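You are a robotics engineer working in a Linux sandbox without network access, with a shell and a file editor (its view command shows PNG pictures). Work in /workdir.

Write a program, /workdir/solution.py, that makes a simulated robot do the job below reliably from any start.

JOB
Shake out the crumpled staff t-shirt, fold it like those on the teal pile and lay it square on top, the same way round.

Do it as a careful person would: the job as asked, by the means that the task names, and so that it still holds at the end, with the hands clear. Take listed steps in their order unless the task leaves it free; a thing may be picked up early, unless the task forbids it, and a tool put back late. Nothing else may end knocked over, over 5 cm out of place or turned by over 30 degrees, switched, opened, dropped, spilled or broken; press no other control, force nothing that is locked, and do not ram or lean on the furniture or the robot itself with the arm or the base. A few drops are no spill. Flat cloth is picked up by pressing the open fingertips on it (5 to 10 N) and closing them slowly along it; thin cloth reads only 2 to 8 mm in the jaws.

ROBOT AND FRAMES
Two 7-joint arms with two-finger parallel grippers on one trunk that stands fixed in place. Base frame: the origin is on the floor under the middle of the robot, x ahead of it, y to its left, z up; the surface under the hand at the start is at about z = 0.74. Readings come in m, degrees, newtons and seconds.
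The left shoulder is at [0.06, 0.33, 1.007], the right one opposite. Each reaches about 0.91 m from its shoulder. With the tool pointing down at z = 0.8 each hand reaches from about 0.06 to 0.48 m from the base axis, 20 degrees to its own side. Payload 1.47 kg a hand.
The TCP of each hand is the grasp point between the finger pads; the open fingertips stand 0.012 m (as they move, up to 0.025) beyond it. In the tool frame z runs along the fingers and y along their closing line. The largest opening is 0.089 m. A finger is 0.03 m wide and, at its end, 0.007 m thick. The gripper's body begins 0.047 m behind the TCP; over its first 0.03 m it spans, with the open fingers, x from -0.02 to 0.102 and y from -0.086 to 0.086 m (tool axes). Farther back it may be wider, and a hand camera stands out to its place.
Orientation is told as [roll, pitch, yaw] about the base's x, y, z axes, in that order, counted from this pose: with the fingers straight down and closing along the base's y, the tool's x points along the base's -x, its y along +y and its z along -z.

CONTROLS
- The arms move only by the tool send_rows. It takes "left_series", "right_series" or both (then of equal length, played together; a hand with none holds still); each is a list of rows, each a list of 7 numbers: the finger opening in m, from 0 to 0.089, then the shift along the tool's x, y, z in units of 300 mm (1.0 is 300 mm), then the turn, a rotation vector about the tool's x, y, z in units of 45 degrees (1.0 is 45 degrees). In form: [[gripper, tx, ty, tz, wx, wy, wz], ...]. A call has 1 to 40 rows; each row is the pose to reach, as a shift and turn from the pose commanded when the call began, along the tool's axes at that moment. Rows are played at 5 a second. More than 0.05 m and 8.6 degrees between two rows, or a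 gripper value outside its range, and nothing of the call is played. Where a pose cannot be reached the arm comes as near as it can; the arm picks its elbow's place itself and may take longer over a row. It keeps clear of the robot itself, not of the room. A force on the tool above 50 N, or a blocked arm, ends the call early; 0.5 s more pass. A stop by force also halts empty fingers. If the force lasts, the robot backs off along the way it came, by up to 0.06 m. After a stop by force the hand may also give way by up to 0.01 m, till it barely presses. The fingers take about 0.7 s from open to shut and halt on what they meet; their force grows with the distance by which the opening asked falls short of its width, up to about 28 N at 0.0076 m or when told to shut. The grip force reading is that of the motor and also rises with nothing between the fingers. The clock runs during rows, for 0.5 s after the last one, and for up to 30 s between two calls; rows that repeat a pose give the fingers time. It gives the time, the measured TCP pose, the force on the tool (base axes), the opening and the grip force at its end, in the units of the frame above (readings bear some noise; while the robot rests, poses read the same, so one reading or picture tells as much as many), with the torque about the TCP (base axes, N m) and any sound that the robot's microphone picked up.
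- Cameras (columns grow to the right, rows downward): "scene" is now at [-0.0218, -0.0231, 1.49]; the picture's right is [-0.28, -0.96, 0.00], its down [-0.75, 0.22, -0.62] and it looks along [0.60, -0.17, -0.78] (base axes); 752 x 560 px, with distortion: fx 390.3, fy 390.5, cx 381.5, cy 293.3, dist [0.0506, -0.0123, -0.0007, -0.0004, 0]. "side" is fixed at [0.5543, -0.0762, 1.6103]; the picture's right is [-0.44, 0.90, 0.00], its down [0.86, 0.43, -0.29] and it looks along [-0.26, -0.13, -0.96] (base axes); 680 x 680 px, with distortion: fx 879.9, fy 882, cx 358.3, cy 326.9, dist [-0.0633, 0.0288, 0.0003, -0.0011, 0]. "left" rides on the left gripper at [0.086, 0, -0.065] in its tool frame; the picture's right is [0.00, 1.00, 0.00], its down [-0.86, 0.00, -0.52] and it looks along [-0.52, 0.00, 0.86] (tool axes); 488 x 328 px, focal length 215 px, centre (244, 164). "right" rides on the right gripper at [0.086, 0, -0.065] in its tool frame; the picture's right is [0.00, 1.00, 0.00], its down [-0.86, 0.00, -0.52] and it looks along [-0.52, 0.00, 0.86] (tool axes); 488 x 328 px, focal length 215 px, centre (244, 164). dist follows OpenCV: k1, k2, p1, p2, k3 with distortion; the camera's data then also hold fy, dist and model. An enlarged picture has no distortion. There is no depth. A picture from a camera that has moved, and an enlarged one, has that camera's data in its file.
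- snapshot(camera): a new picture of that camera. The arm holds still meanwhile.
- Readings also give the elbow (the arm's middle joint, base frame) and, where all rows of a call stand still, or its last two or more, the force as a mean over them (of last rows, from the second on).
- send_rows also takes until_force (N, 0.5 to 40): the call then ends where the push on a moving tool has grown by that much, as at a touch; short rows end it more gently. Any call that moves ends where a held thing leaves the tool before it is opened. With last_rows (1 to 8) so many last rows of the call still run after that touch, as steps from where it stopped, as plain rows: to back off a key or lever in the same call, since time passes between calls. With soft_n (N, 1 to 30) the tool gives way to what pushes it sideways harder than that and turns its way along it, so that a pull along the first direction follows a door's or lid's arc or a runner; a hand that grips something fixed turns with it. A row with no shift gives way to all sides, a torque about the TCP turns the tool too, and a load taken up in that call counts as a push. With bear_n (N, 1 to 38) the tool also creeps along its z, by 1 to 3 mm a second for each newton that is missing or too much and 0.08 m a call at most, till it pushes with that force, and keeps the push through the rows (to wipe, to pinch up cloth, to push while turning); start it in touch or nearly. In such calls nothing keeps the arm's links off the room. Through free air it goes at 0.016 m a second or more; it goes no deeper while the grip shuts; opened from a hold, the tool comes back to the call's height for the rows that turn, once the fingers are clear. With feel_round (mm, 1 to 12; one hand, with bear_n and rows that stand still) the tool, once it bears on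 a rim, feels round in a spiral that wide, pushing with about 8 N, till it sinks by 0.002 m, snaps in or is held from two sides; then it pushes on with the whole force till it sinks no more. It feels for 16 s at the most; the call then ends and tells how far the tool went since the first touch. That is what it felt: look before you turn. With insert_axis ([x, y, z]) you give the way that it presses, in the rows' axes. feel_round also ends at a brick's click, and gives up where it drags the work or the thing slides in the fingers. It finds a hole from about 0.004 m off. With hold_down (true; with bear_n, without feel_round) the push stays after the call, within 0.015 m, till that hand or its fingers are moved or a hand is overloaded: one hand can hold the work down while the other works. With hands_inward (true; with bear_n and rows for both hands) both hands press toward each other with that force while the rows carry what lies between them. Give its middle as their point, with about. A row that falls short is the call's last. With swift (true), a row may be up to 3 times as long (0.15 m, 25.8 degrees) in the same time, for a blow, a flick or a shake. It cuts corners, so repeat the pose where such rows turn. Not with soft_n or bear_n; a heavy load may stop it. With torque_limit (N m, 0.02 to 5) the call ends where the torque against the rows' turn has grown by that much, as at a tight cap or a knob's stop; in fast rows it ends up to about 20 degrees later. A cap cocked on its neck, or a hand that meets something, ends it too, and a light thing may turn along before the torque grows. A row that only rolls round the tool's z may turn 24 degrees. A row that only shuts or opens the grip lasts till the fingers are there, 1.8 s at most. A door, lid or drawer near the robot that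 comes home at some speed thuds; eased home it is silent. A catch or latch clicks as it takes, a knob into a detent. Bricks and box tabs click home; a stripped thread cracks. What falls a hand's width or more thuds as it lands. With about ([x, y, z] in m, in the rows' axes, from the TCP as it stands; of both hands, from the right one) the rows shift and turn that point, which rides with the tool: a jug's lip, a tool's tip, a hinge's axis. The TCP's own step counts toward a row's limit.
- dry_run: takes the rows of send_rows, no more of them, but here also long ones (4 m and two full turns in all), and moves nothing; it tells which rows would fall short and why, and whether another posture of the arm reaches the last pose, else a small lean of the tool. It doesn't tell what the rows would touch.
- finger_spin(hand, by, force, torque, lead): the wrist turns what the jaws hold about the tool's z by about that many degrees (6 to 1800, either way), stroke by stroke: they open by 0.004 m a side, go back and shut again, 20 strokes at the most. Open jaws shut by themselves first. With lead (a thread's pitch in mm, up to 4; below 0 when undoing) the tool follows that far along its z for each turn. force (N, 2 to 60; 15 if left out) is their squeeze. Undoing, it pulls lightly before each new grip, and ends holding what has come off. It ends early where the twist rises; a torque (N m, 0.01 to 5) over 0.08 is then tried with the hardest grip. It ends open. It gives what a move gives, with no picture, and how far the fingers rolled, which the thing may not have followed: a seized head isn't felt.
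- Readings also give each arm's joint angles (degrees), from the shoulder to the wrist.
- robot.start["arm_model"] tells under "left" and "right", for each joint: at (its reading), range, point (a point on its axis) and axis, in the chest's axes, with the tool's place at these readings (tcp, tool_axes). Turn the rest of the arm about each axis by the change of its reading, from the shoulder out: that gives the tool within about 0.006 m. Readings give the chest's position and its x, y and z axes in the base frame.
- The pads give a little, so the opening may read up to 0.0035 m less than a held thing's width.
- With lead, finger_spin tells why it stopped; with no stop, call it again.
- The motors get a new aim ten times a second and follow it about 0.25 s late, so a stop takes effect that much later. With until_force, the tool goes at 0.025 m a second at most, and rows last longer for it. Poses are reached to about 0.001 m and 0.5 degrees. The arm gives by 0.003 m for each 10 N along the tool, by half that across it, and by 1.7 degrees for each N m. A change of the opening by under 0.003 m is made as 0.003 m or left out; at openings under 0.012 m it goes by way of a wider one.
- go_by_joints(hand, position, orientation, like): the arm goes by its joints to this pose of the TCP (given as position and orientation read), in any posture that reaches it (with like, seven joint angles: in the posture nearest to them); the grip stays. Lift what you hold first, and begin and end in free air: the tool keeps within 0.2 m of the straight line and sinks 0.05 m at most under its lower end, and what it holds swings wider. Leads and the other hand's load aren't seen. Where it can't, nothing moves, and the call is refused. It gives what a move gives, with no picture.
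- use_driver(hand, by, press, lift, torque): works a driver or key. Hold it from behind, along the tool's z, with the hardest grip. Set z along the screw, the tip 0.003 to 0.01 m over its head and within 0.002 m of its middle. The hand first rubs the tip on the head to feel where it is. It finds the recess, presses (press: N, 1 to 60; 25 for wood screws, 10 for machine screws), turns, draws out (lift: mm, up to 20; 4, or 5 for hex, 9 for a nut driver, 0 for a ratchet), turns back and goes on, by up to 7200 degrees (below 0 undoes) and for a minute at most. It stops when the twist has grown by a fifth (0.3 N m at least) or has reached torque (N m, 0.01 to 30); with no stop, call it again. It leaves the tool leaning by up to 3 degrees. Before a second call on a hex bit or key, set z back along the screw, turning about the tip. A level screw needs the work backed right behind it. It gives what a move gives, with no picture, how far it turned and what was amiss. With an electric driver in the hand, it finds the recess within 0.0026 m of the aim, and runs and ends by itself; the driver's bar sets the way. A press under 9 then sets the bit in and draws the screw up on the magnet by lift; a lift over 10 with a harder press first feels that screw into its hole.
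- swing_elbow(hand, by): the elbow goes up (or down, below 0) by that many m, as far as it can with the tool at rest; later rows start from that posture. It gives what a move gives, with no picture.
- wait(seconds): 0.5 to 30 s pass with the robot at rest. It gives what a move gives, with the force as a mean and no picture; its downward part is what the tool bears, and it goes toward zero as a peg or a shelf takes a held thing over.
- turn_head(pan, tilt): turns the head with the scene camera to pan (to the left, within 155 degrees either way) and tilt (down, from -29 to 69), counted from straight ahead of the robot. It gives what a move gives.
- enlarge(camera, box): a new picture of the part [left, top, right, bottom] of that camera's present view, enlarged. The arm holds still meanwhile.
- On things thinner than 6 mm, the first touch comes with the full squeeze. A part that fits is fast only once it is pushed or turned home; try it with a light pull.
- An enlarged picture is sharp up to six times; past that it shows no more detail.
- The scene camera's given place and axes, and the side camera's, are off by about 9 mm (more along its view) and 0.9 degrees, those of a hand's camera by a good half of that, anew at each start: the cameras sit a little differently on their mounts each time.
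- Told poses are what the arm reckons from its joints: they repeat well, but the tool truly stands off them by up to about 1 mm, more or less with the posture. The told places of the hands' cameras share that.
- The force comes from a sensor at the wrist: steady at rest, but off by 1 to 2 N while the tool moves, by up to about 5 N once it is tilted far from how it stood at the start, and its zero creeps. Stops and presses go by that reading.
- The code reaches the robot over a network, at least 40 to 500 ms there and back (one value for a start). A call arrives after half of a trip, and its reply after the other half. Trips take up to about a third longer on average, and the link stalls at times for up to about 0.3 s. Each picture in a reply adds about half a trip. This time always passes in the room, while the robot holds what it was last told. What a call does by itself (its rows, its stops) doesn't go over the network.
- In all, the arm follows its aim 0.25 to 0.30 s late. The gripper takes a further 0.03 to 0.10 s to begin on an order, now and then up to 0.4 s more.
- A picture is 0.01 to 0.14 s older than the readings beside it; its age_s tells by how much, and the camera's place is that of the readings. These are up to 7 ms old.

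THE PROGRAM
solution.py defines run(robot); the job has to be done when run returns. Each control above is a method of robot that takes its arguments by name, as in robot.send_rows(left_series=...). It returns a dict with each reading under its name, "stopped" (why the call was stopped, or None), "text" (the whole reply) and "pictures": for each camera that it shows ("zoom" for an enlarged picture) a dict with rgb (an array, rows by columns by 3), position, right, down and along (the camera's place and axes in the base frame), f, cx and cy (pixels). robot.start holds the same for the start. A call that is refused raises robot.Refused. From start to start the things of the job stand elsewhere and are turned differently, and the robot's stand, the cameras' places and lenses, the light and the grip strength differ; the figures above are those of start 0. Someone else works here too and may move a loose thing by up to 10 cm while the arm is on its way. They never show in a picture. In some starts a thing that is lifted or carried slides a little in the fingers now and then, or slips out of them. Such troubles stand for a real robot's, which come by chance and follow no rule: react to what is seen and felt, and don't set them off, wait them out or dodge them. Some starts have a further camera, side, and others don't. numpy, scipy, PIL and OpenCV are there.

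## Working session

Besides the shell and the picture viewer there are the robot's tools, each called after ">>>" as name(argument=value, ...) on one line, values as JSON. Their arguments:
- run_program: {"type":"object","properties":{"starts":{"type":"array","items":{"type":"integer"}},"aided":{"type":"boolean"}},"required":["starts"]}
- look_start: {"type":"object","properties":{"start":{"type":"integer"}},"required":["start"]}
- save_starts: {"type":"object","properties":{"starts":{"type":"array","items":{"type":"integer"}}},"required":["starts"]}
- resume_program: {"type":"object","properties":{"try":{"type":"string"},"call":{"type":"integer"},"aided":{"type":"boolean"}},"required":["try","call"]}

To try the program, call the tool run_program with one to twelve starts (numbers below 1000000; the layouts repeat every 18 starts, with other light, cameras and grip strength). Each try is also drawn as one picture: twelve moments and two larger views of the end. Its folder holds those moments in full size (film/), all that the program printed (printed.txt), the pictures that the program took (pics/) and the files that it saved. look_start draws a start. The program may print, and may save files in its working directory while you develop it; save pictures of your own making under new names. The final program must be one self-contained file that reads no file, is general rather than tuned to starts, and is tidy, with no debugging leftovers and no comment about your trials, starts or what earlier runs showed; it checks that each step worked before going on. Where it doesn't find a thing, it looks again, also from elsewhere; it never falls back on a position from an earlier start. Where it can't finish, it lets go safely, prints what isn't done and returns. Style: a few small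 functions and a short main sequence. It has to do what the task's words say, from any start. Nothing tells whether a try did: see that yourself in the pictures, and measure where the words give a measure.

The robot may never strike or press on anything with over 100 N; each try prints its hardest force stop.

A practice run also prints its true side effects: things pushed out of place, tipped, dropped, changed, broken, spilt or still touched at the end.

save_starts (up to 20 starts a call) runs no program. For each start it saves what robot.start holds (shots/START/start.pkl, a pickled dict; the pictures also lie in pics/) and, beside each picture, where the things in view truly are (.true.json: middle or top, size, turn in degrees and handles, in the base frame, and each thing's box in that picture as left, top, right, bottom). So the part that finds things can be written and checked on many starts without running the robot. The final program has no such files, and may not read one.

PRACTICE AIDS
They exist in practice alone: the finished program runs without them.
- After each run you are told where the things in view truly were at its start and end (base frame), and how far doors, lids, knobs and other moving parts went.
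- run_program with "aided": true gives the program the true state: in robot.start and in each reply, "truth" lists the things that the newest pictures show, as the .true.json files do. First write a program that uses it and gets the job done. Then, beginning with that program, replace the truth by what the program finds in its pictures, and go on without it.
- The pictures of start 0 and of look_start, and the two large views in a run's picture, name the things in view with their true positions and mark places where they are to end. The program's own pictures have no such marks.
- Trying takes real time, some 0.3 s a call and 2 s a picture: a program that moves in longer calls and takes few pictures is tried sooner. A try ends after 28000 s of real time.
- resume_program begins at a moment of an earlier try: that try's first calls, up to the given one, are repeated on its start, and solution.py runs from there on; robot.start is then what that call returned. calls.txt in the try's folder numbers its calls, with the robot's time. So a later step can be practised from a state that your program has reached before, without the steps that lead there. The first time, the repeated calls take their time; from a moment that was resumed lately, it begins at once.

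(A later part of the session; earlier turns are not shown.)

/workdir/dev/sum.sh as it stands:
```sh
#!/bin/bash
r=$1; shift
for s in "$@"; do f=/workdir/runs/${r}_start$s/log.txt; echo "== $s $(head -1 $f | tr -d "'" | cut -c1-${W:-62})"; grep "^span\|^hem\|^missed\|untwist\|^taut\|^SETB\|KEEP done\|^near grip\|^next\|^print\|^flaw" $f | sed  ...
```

View /workdir/dev/m14.png

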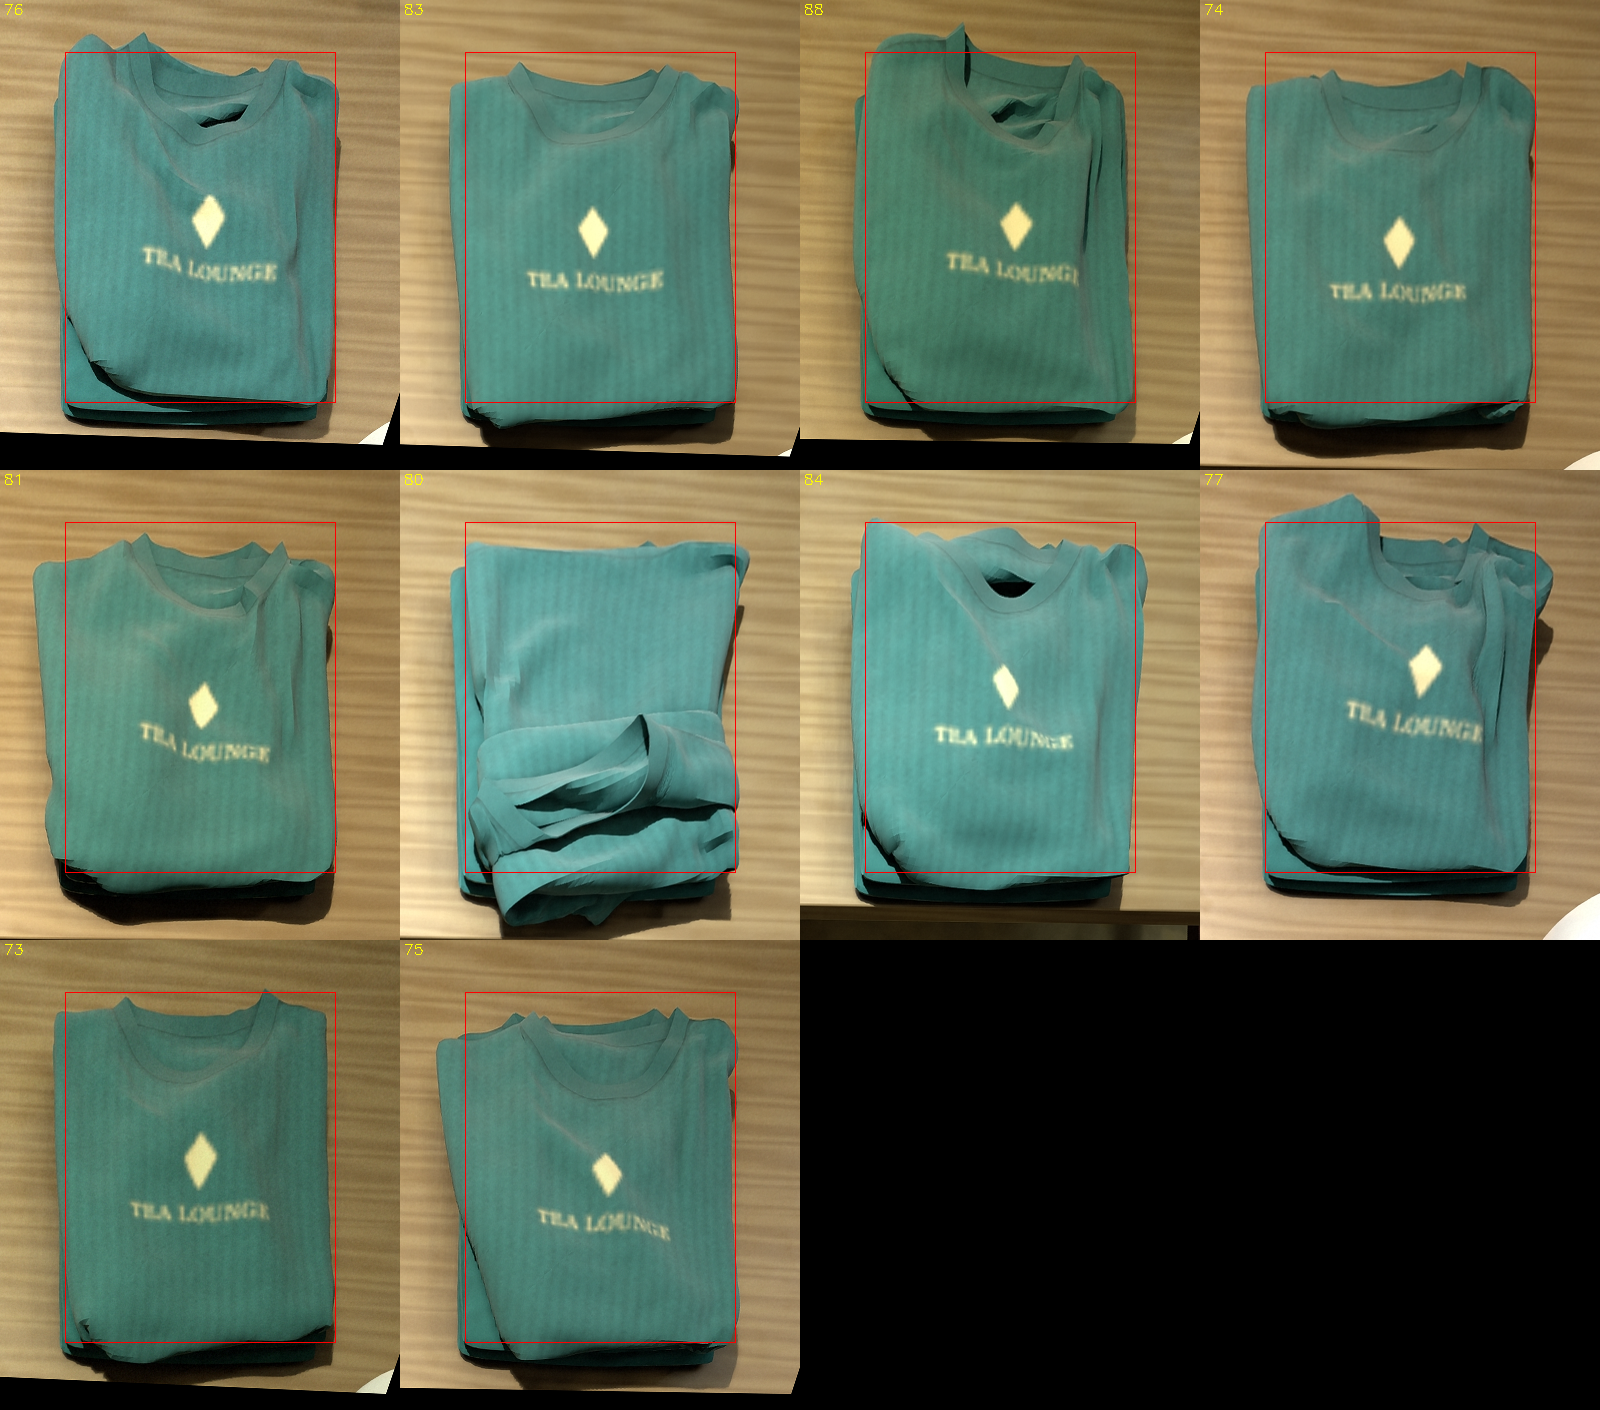

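View /workdir/dev/m.png

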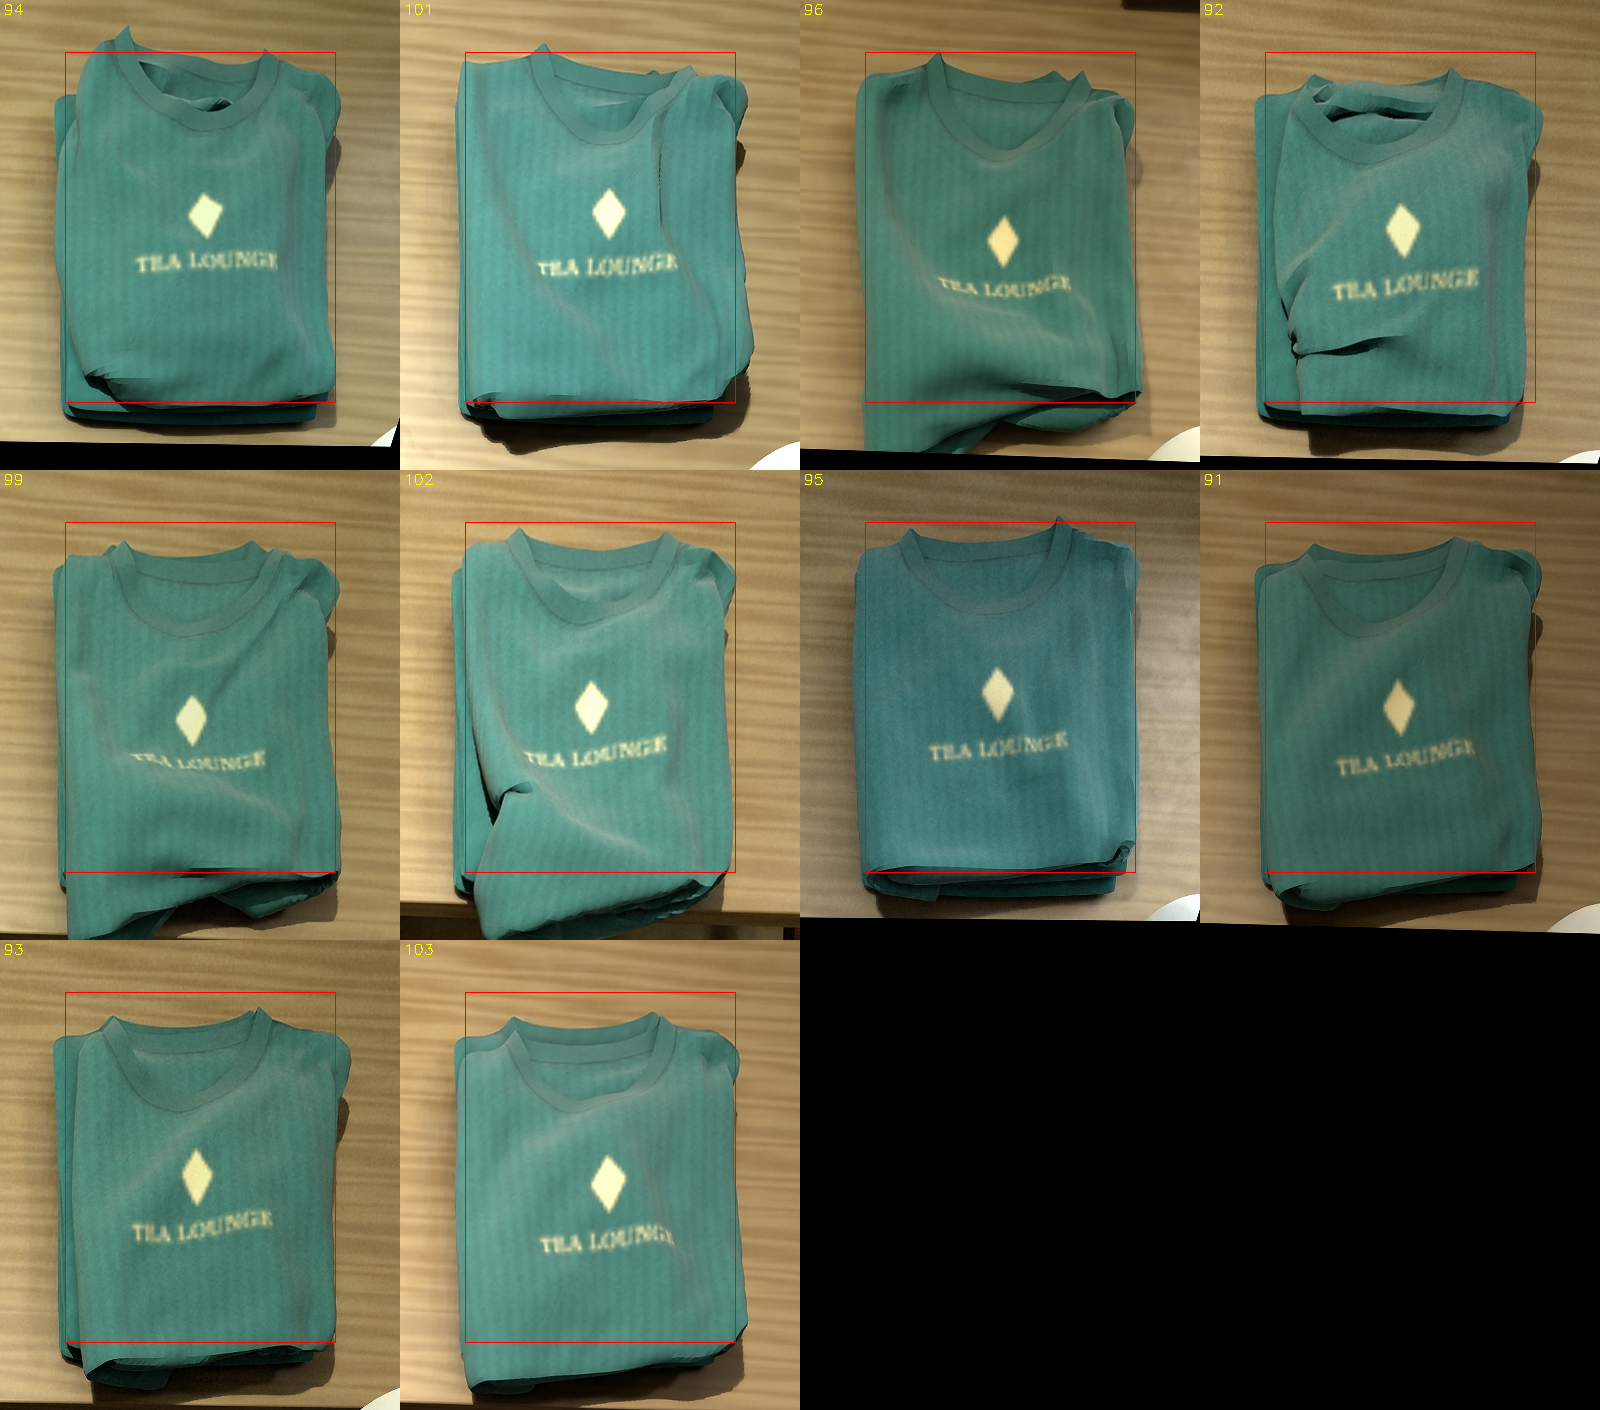

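```bash
cd /workdir && python3 dev/hf.py 013 "[58,65,60,70,56,63,62,66,59,55,57,67]"; cp dev/m.png dev/m13.png; echo; python3 dev/hf.py 014 "[76,83,78,88,74,81,80,84,77,73,75,85]"; echo; python3 dev/hf.py 015 "[94,101,96,106,92,99,102,95,91,93,103]"; W=150 dev/sum.sh 013 58 65 70 56 63 62 66 59 55 57 67; W=150 dev/sum.sh 015 94 101 96 106 92 99 98 102 95 91 93 103
```

```text
58 hem L,R [0.325 0.308] neck 0.333 B 0.328 u [-0.248  0.166  0.002]
65 hem L,R [0.311 0.305] neck 0.343 B 0.336 u [-0.245  0.219  0.01 ]
70 hem L,R [0.317 0.324] neck 0.33 B 0.334 u [-0.244  0.246 -0.001]
56 hem L,R [0.314 0.276] neck 0.344 B 0.339 u [-0.232  0.185  0.007]
63 hem L,R [0.307 0.291] neck 0.341 B 0.336 u [-0.225  0.198  0.005]
62 hem L,R [0.323 0.304] neck 0.33 B 0.33 u [-0.245  0.164  0.005]
66 hem L,R [0.306 0.303] neck 0.343 B 0.331 u [-0.235  0.214  0.004]
59 hem L,R [0.319 0.314] neck 0.337 B 0.334 u [-0.218  0.26  -0.003]
55 hem L,R [0.322 0.32 ] neck 0.334 B 0.33 u [-0.24   0.246 -0.   ]
57 hem L,R [0.309 0.308] neck 0.345 B 0.336 u [-0.239  0.212  0.005]
67 hem L,R [0.31  0.309] neck 0.341 B 0.337 u [-0.239  0.231  0.009]

76 hem L,R [0.323 0.322] neck 0.332 B 0.326 u [-0.248  0.238  0.   ]
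83 hem L,R [0.316 0.295] neck 0.34 B 0.339 u [-0.221  0.25   0.004]
88 hem L,R [0.323 0.315] neck 0.34 B 0.336 u [-0.245  0.233  0.006]
74 hem L,R [0.317 0.3  ] neck 0.333 B 0.333 u [-0.239  0.138  0.004]
81 hem L,R [0.314 0.299] neck 0.338 B 0.337 u [-0.253  0.168  0.007]
80 hem L,R [0.33  0.318] neck 0.178 B 0.346 u [-0.233  0.169  0.111]
84 hem L,R [0.313 0.313] neck 0.342 B 0.334 u [-0.24   0.223  0.005]
77 hem L,R [0.311 0.31 ] neck 0.338 B 0.336 u [-0.237  0.232  0.006]
73 hem L,R [0.317 0.308] neck 0.336 B 0.336 u [-0.238  0.222  0.01 ]
75 hem L,R [0.319 0.312] neck 0.337 B 0.339 u [-0.242  0.227  0.009]

94 hem L,R [0.311 0.304] neck 0.342 B 0.342 u [-0.227  0.233  0.004]
101 hem L,R [0.312 0.278] neck 0.344 B 0.339 u [-0.236  0.181  0.008]
96 hem L,R [0.312 0.294] neck 0.358 B 0.339 u [-0.238  0.192  0.009]
106 hem L,R [0.314 0.274] neck 0.347 B 0.339 u [-0.237  0.183  0.004]
92 hem L,R [0.316 0.313] neck 0.335 B 0.334 u [-0.243  0.246  0.002]
99 hem L,R [0.309 0.302] neck 0.343 B 0.341 u [-0.23   0.23   0.006]
102 hem L,R [0.301 0.301] neck 0.345 B 0.341 u [-0.212  0.228  0.005]
95 hem L,R [0.314 0.311] neck 0.342 B 0.344 u [-0.229  0.247  0.002]
91 hem L,R [0.325 0.291] neck 0.336 B 0.338 u [-0.229  0.199 -0.   ]
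93 hem L,R [0.317 0.315] neck 0.346 B 0.342 u [-0.239  0.232  0.008]
103 hem L,R [0.313 0.313] neck 0.334 B 0.334 u [-0.243  0.237  0.008]
== 58 4 {inset: 0.01, mid: 0.35, bite: 0.04, aside: 36, step: 0.08, fast: 0.15, land: -0.035, pull: 0.003, u: (0.138, 0.128), end: 0.118, dv: 0.008, lean: [
span 0.672;hem 0.003 0.408;print 369;KEEP done;span 0.19;missed the left hand fell short;missed the right hand holds no cloth; o0.0028 o0.0044
== 65 11 {inset: 0.01, mid: 0.36, bite: 0.05, aside: 48, step: 0.08, fast: 0.15, land: -0.035, pull: 0.003, u: (0.138, 0.128), end: 0.118, dv: 0.008, lean: 
span 0.656;hem 0.003 0.418;print 326;KEEP done;missed the left hand holds no cloth;span 0.2; o0.0036 o0.0044
== 70 16 {inset: 0.01, mid: 0.35, bite: 0.04, aside: 48, step: 0.11, fast: 0.21, land: -0.035, pull: 0.003, u: (0.138, 0.128), end: 0.118, dv: 0.008, lean: 
span 0.746;hem 0.014 0.281;span 0.668;hem 0.004 0.407;untwist refused right;print 317;KEEP done; o0.0039 o0.0025
== 56 2 {inset: 0.01, mid: 0.36, bite: 0.05, aside: 36, step: 0.11, fast: 0.21, land: -0.035, pull: 0.003, u: (0.138, 0.128), end: 0.118, dv: 0.008, lean: [
span 0.69;hem 0.004 0.412;print 320;KEEP done;missed the left hand holds no cloth;span 0.165; o0.0043 o0.0041
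== 63 9 {inset: 0.01, mid: 0.36, bite: 0.06, aside: 48, step: 0.11, fast: 0.21, land: -0.035, pull: 0.003, u: (0.138, 0.128), end: 0.118, dv: 0.008, lean: [
span 0.739;hem 0.015 0.242;span 0.664;hem 0.005 0.413;print 352;KEEP done;span 0.166; o0.0025 o0.0045
== 62 8 {inset: 0.01, mid: 0.35, bite: 0.04, aside: 36, step: 0.08, fast: 0.15, land: -0.035, pull: 0.003, u: (0.138, 0.128), end: 0.118, dv: 0.008, lean: [
span 0.619;hem 0.003 0.414;print 247;KEEP done;span 0.227; o0.0044 o0.0028
== 66 12 {inset: 0.01, mid: 0.36, bite: 0.05, aside: 48, step: 0.08, fast: 0.15, land: -0.035, pull: 0.003, u: (0.138, 0.128), end: 0.118, dv: 0.008, lean: 
span 0.665;hem 0.004 0.422;print 251;KEEP done; o0.0036 o0.0044
== 59 5 {inset: 0.01, mid: 0.36, bite: 0.06, aside: 36, step: 0.08, fast: 0.15, land: -0.035, pull: 0.003, u: (0.138, 0.128), end: 0.118, dv: 0.008, lean: [
span 0.733;hem 0.015 0.268;span 0.682;hem 0.003 0.399;span 0.695;hem 0.003 0.407;print 281;KEEP done; o0.0041 o0.0048
== 55 1 {inset: 0.01, mid: 0.35, bite: 0.04, aside: 48, step: 0.11, fast: 0.21, land: -0.035, pull: 0.003, u: (0.138, 0.128), end: 0.118, dv: 0.008, lean: [
span 0.677;hem 0.004 0.403;print 177;KEEP done;span 0.193;missed the left hand fell short;missed the right hand holds no cloth; o0.0052 o0.004
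== 57 3 {inset: 0.01, mid: 0.36, bite: 0.05, aside: 36, step: 0.11, fast: 0.21, land: -0.035, pull: 0.003, u: (0.138, 0.128), end: 0.118, dv: 0.008, lean: [
span 0.672;hem 0.005 0.398;span 0.69;hem 0.004 0.414;print 386;KEEP done; o0.004 o0.0036
== 67 13 {inset: 0.01, mid: 0.36, bite: 0.06, aside: 48, step: 0.11, fast: 0.21, land: -0.035, pull: 0.003, u: (0.138, 0.128), end: 0.118, dv: 0.008, lean: 
span 0.635;hem 0.003 0.412;print 348;KEEP done; o0.0024 o0.0043
== 94 4 {turn: 0, taut: 0, drop: 0.015, press: 0, inset: 0.005, mid: 0.358, bite: 0.048, pull: 0.004, u: (0.138, 0.12), end: 0.121, dv: 0.009}
span 0.762;hem 0.013 0.216;next 0.353 0.606 left;span 0.699;hem 0.005 0.406;print 177 0.17 [0.354, 0.361];near grip 0.008;KEEP done; o0.002 o0.0036
== 101 11 {turn: -0.225, taut: 1, drop: 0.015, press: 0, inset: 0.005, mid: 0.358, bite: 0.048, pull: 0.004, u: (0.138, 0.12), end: 0.121, dv: 0.009}
span 0.607;hem 0.003 0.416;print 200 0.172 [0.353, 0.358];print 201 0.172 [0.352, 0.357];near grip 0.002;near grip 0.004;taut 0.292 0.313 True;KEEP done; o0.0032 o0.0035
== 96 6 {turn: -0.25, taut: 0, drop: 0.015, press: 0, inset: 0.005, mid: 0.358, bite: 0.048, pull: 0.004, u: (0.138, 0.12), end: 0.121, dv: 0.009}
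span 0.616;hem 0.004 0.422;untwist refused right it found no way there; nothing moved [-118.2, -6;print 296 0.166 [0.368, 0.363];print 297 0.166 [0.368, 0.363];near grip 0.002;near grip 0.005;KEEP done; o0.0043 o0.004
== 106 16 {turn: 0, taut: 1, drop: 0.035, press: 0, inset: 0.005, mid: 0.358, bite: 0.048, pull: 0.004, u: (0.138, 0.12), end: 0.121, dv: 0.009}
span 0.663;hem 0.004 0.405;print 325 0.164 [0.362, 0.363];print 321 0.164 [0.362, 0.363];near grip 0.004;SETBACK the left hand holds no cloth;span 0.713;hem 0.016 0.228;next 0.32 0.622 right;span 0.617;
== 92 2 {turn: -0.225, taut: 0, drop: 0.035, press: 0, inset: 0.005, mid: 0.358, bite: 0.048, pull: 0.004, u: (0.138, 0.12), end: 0.121, dv: 0.009}
span 0.672;hem 0.004 0.414;print 236 0.164 [0.35, 0.358];print 238 0.164 [0.349, 0.359];near grip 0.006;KEEP done; o0.0019 o0.0035
== 99 9 {turn: -0.25, taut: 1, drop: 0.035, press: 0, inset: 0.005, mid: 0.358, bite: 0.048, pull: 0.004, u: (0.138, 0.12), end: 0.121, dv: 0.009}
span 0.773;hem 0.015 0.302;next 0.383 0.633 left;span 0.714;hem 0.005 0.416;hem 0.005 0.418;print 195 0.173 [0.35, 0.362];print 196 0.172 [0.351, 0.361];near grip 0.006;taut 0.292 0.305 True;KEEP done; o0.0045 o0.0032
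== 98 8 {turn: 0, taut: 0, drop: 0.015, press: 10, inset: 0.005, mid: 0.358, bite: 0.048, pull: 0.004, u: (0.138, 0.12), end: 0.121, dv: 0.009}
span 0.662;hem 0.004 0.39;SETBACK the doubled shirt does not show its front;span 0.64;hem 0.015 0.332;next 0.408 0.579 left;span 0.758;hem 0.017 0.218;next 0.352 0.592 left;span 0.641;
== 102 12 {turn: -0.225, taut: 1, drop: 0.015, press: 10, inset: 0.005, mid: 0.358, bite: 0.048, pull: 0.004, u: (0.138, 0.12), end: 0.121, dv: 0.009}
span 0.62;hem 0.006 0.418;print 229 0.168 [0.351, 0.361];print 224 0.168 [0.351, 0.361];near grip 0.008;taut 0.296 0.31 True;KEEP done; o0.0027 o0.0032
== 95 5 {turn: -0.25, taut: 0, drop: 0.015, press: 10, inset: 0.005, mid: 0.358, bite: 0.048, pull: 0.004, u: (0.138, 0.12), end: 0.121, dv: 0.009}
span 0.746;hem 0.013 0.222;next 0.343 0.626 left;span 0.692;hem 0.005 0.412;print 192 0.174 [0.352, 0.368];print 191 0.173 [0.353, 0.365];near grip 0.002;KEEP done; o0.0044 o0.0036
== 91 1 {turn: 0, taut: 1, drop: 0.035, press: 10, inset: 0.005, mid: 0.358, bite: 0.048, pull: 0.004, u: (0.138, 0.12), end: 0.121, dv: 0.009}
span 0.685;hem 0.003 0.406;print 343 0.156 [0.347, 0.358];near grip 0.006;taut 0.292 0.306 True;KEEP done; o0.0049 o0.0036
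== 93 3 {turn: -0.225, taut: 0, drop: 0.035, press: 10, inset: 0.005, mid: 0.358, bite: 0.048, pull: 0.004, u: (0.138, 0.12), end: 0.121, dv: 0.009}
span 0.671;hem 0.005 0.398;hem 0.004 0.399;print 220 0.168 [0.353, 0.363];print 219 0.168 [0.351, 0.363];near grip 0.005;KEEP done; o0.0045 o0.0032
== 103 13 {turn: -0.25, taut: 1, drop: 0.035, press: 10, inset: 0.005, mid: 0.358, bite: 0.048, pull: 0.004, u: (0.138, 0.12), end: 0.121, dv: 0.009}
span 0.677;hem 0.004 0.414;hem 0.003 0.414;print 292 0.156 [0.349, 0.352];print 289 0.158 [0.349, 0.352];near grip 0.002;near grip 0.008;taut 0.287 0.296 True;KEEP done; o0.004 o0.004
```

View /workdir/dev/m.png

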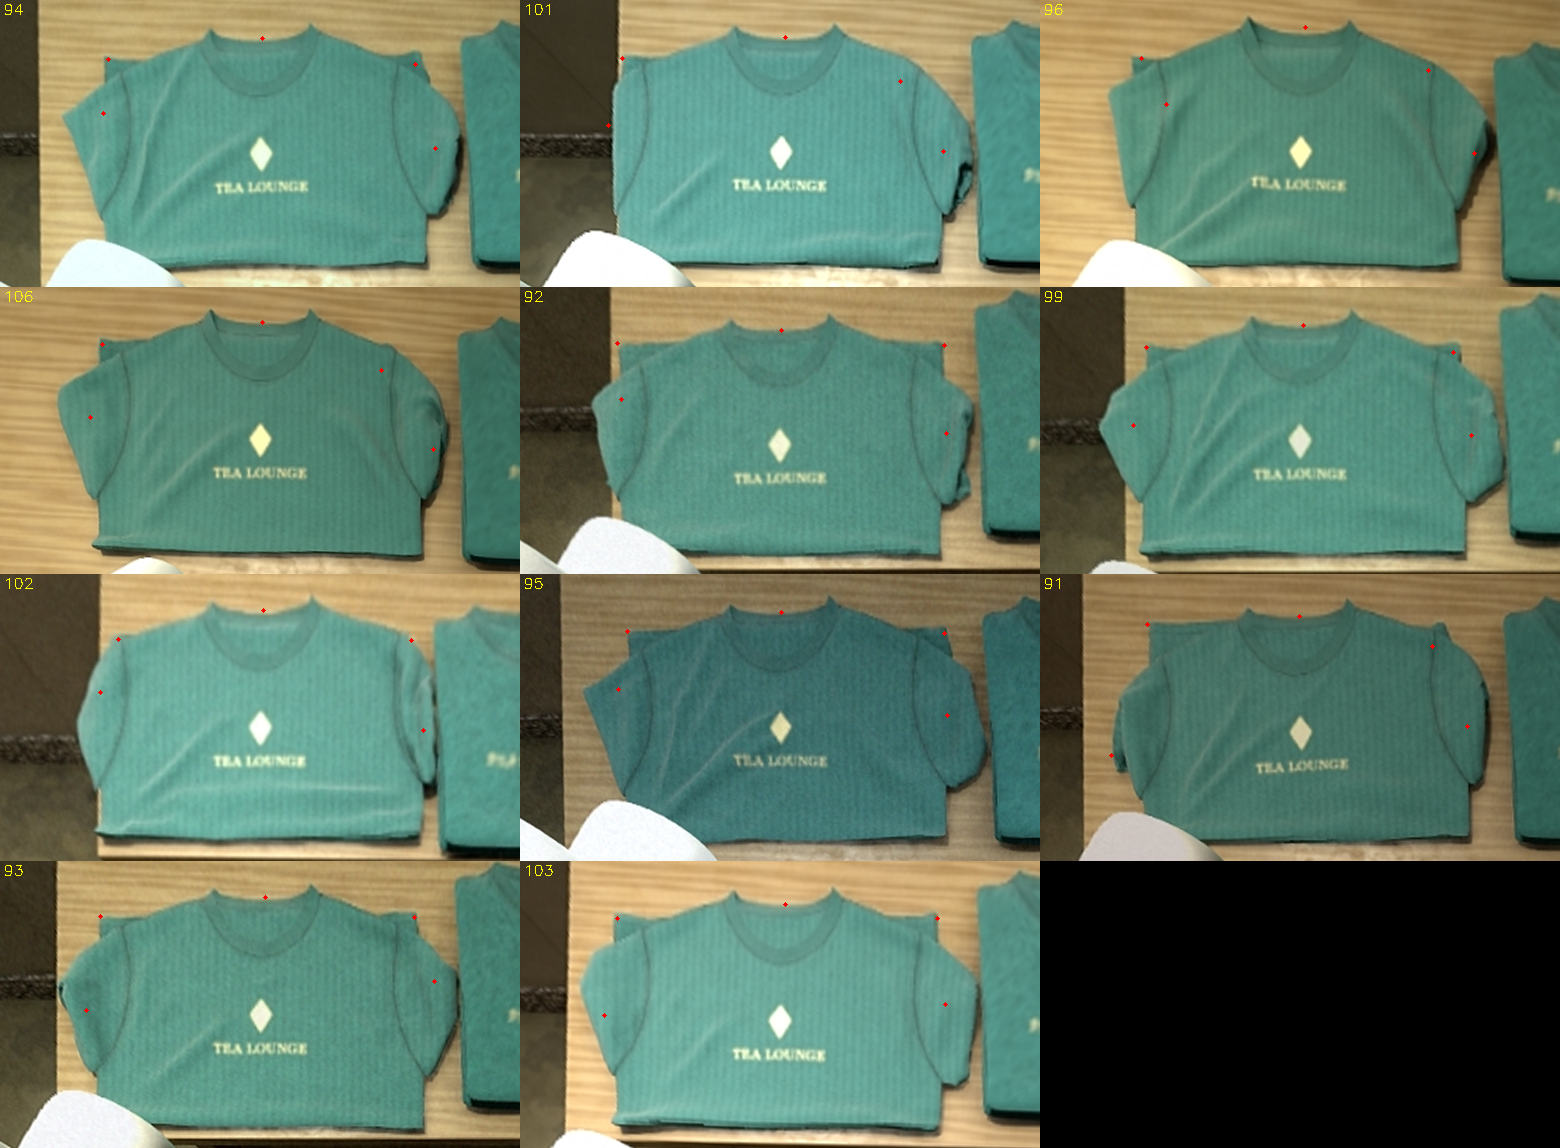

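```bash
cd /workdir && ls shots | head -3; cat shots/0/pics/*scene*.true.json 2>/dev/null | head -c 2500; echo; ls runs/014_start83; for s in 83 74 73; do grep -A4 "KEEP done" runs/014_start$s/log.txt | cut -c1-400 | head -2; grep -B6 "KEEP done" runs/014_start$s/log.txt | grep "TRUE\|OTHER" | cut -c1-420; grep "^pile" runs/014_start$s/log.txt | head -1; done
```

```text
0
1
10
{"time_s": 0.0, "things": [{"name": "teal staff t-shirt", "centre": [0.521, -0.181, 0.782], "corners": [[0.631, -0.249, 0.751], [0.539, -0.031, 0.748], [0.463, -0.035, 0.747], [0.423, -0.268, 0.763]], "top_z": 0.869, "own_corners": [[0.524, -0.118, 0.742], [0.443, -0.135, 0.741], [0.524, -0.253, 0.741], [0.488, -0.032, 0.741]], "lies_open": 0.13, "neck": [0.547, -0.191, 0.747], "box": [319, 257, 433, 354]}]}
calls.txt
film
film.png
k012_scene.pkl
k013_take.pkl
k021_take.pkl
k035_lay.pkl
k036_take.pkl
k049_lay.pkl
k063_half.pkl
k070_pushed.pkl
k077_up.pkl
k082_hang3.pkl
k084_down.pkl
k090_done.pkl
k091_dz.pkl
k097_smooth.pkl
k098_sz.pkl
log.txt
pics
printed.txt
solution.py
KEEP done
91 enlarge 276.4 r1 | l [0.221, 0.6, 1.082] F[0.2, -0.2, 0.2] o0.0505 | r [0.221, -0.601, 1.08] F[0.3, 0.0, 0.1] o0.0505 
   TRUE [[0.493, -0.216, 0.789], [0.543, -0.214, 0.786], [0.479, -0.123, 0.794], [0.481, -0.222, 0.78]] [0.596, -0.173, 0.781] 0.28 0.82 C [[0.577, -0.314, 0.792], [0.583, -0.028, 0.79], [0.257, -0.059, 0.801], [0.27, -0.317, 0.793]] [0.413, -0.174, 0.794]
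pile [0.435, -0.179, 181.343]
KEEP done
74 enlarge 225.7 r1 | l [0.221, 0.6, 1.08] F[-0.2, 0.0, -0.1] o0.0492 | r [0.22, -0.599, 1.081] F[0.1, 0.1, 0.1] o0.0488 
   TRUE [[0.517, -0.193, 0.795], [0.569, -0.234, 0.781], [0.482, -0.141, 0.795], [0.514, -0.23, 0.781]] [0.613, -0.201, 0.784] 0.28 0.822 C [[0.6, -0.322, 0.783], [0.6, -0.043, 0.799], [0.289, -0.062, 0.794], [0.285, -0.316, 0.799]] [0.435, -0.184, 0.794]
pile [0.458, -0.194, 180.895]
KEEP done
105 enlarge 279.8 r1 | l [0.222, 0.599, 1.084] F[0.3, -0.4, -0.5] o0.0484 | r [0.219, -0.599, 1.08] F[0.3, 0.2, 0.1] o0.0493 
   TRUE [[0.512, -0.22, 0.785], [0.53, -0.238, 0.787], [0.44, -0.121, 0.793], [0.474, -0.237, 0.78]] [0.591, -0.181, 0.785] 0.28 0.826 C [[0.591, -0.298, 0.793], [0.58, -0.036, 0.796], [0.253, -0.072, 0.795], [0.272, -0.316, 0.802]] [0.409, -0.177, 0.795]
pile [0.421, -0.184, 181.79]
```

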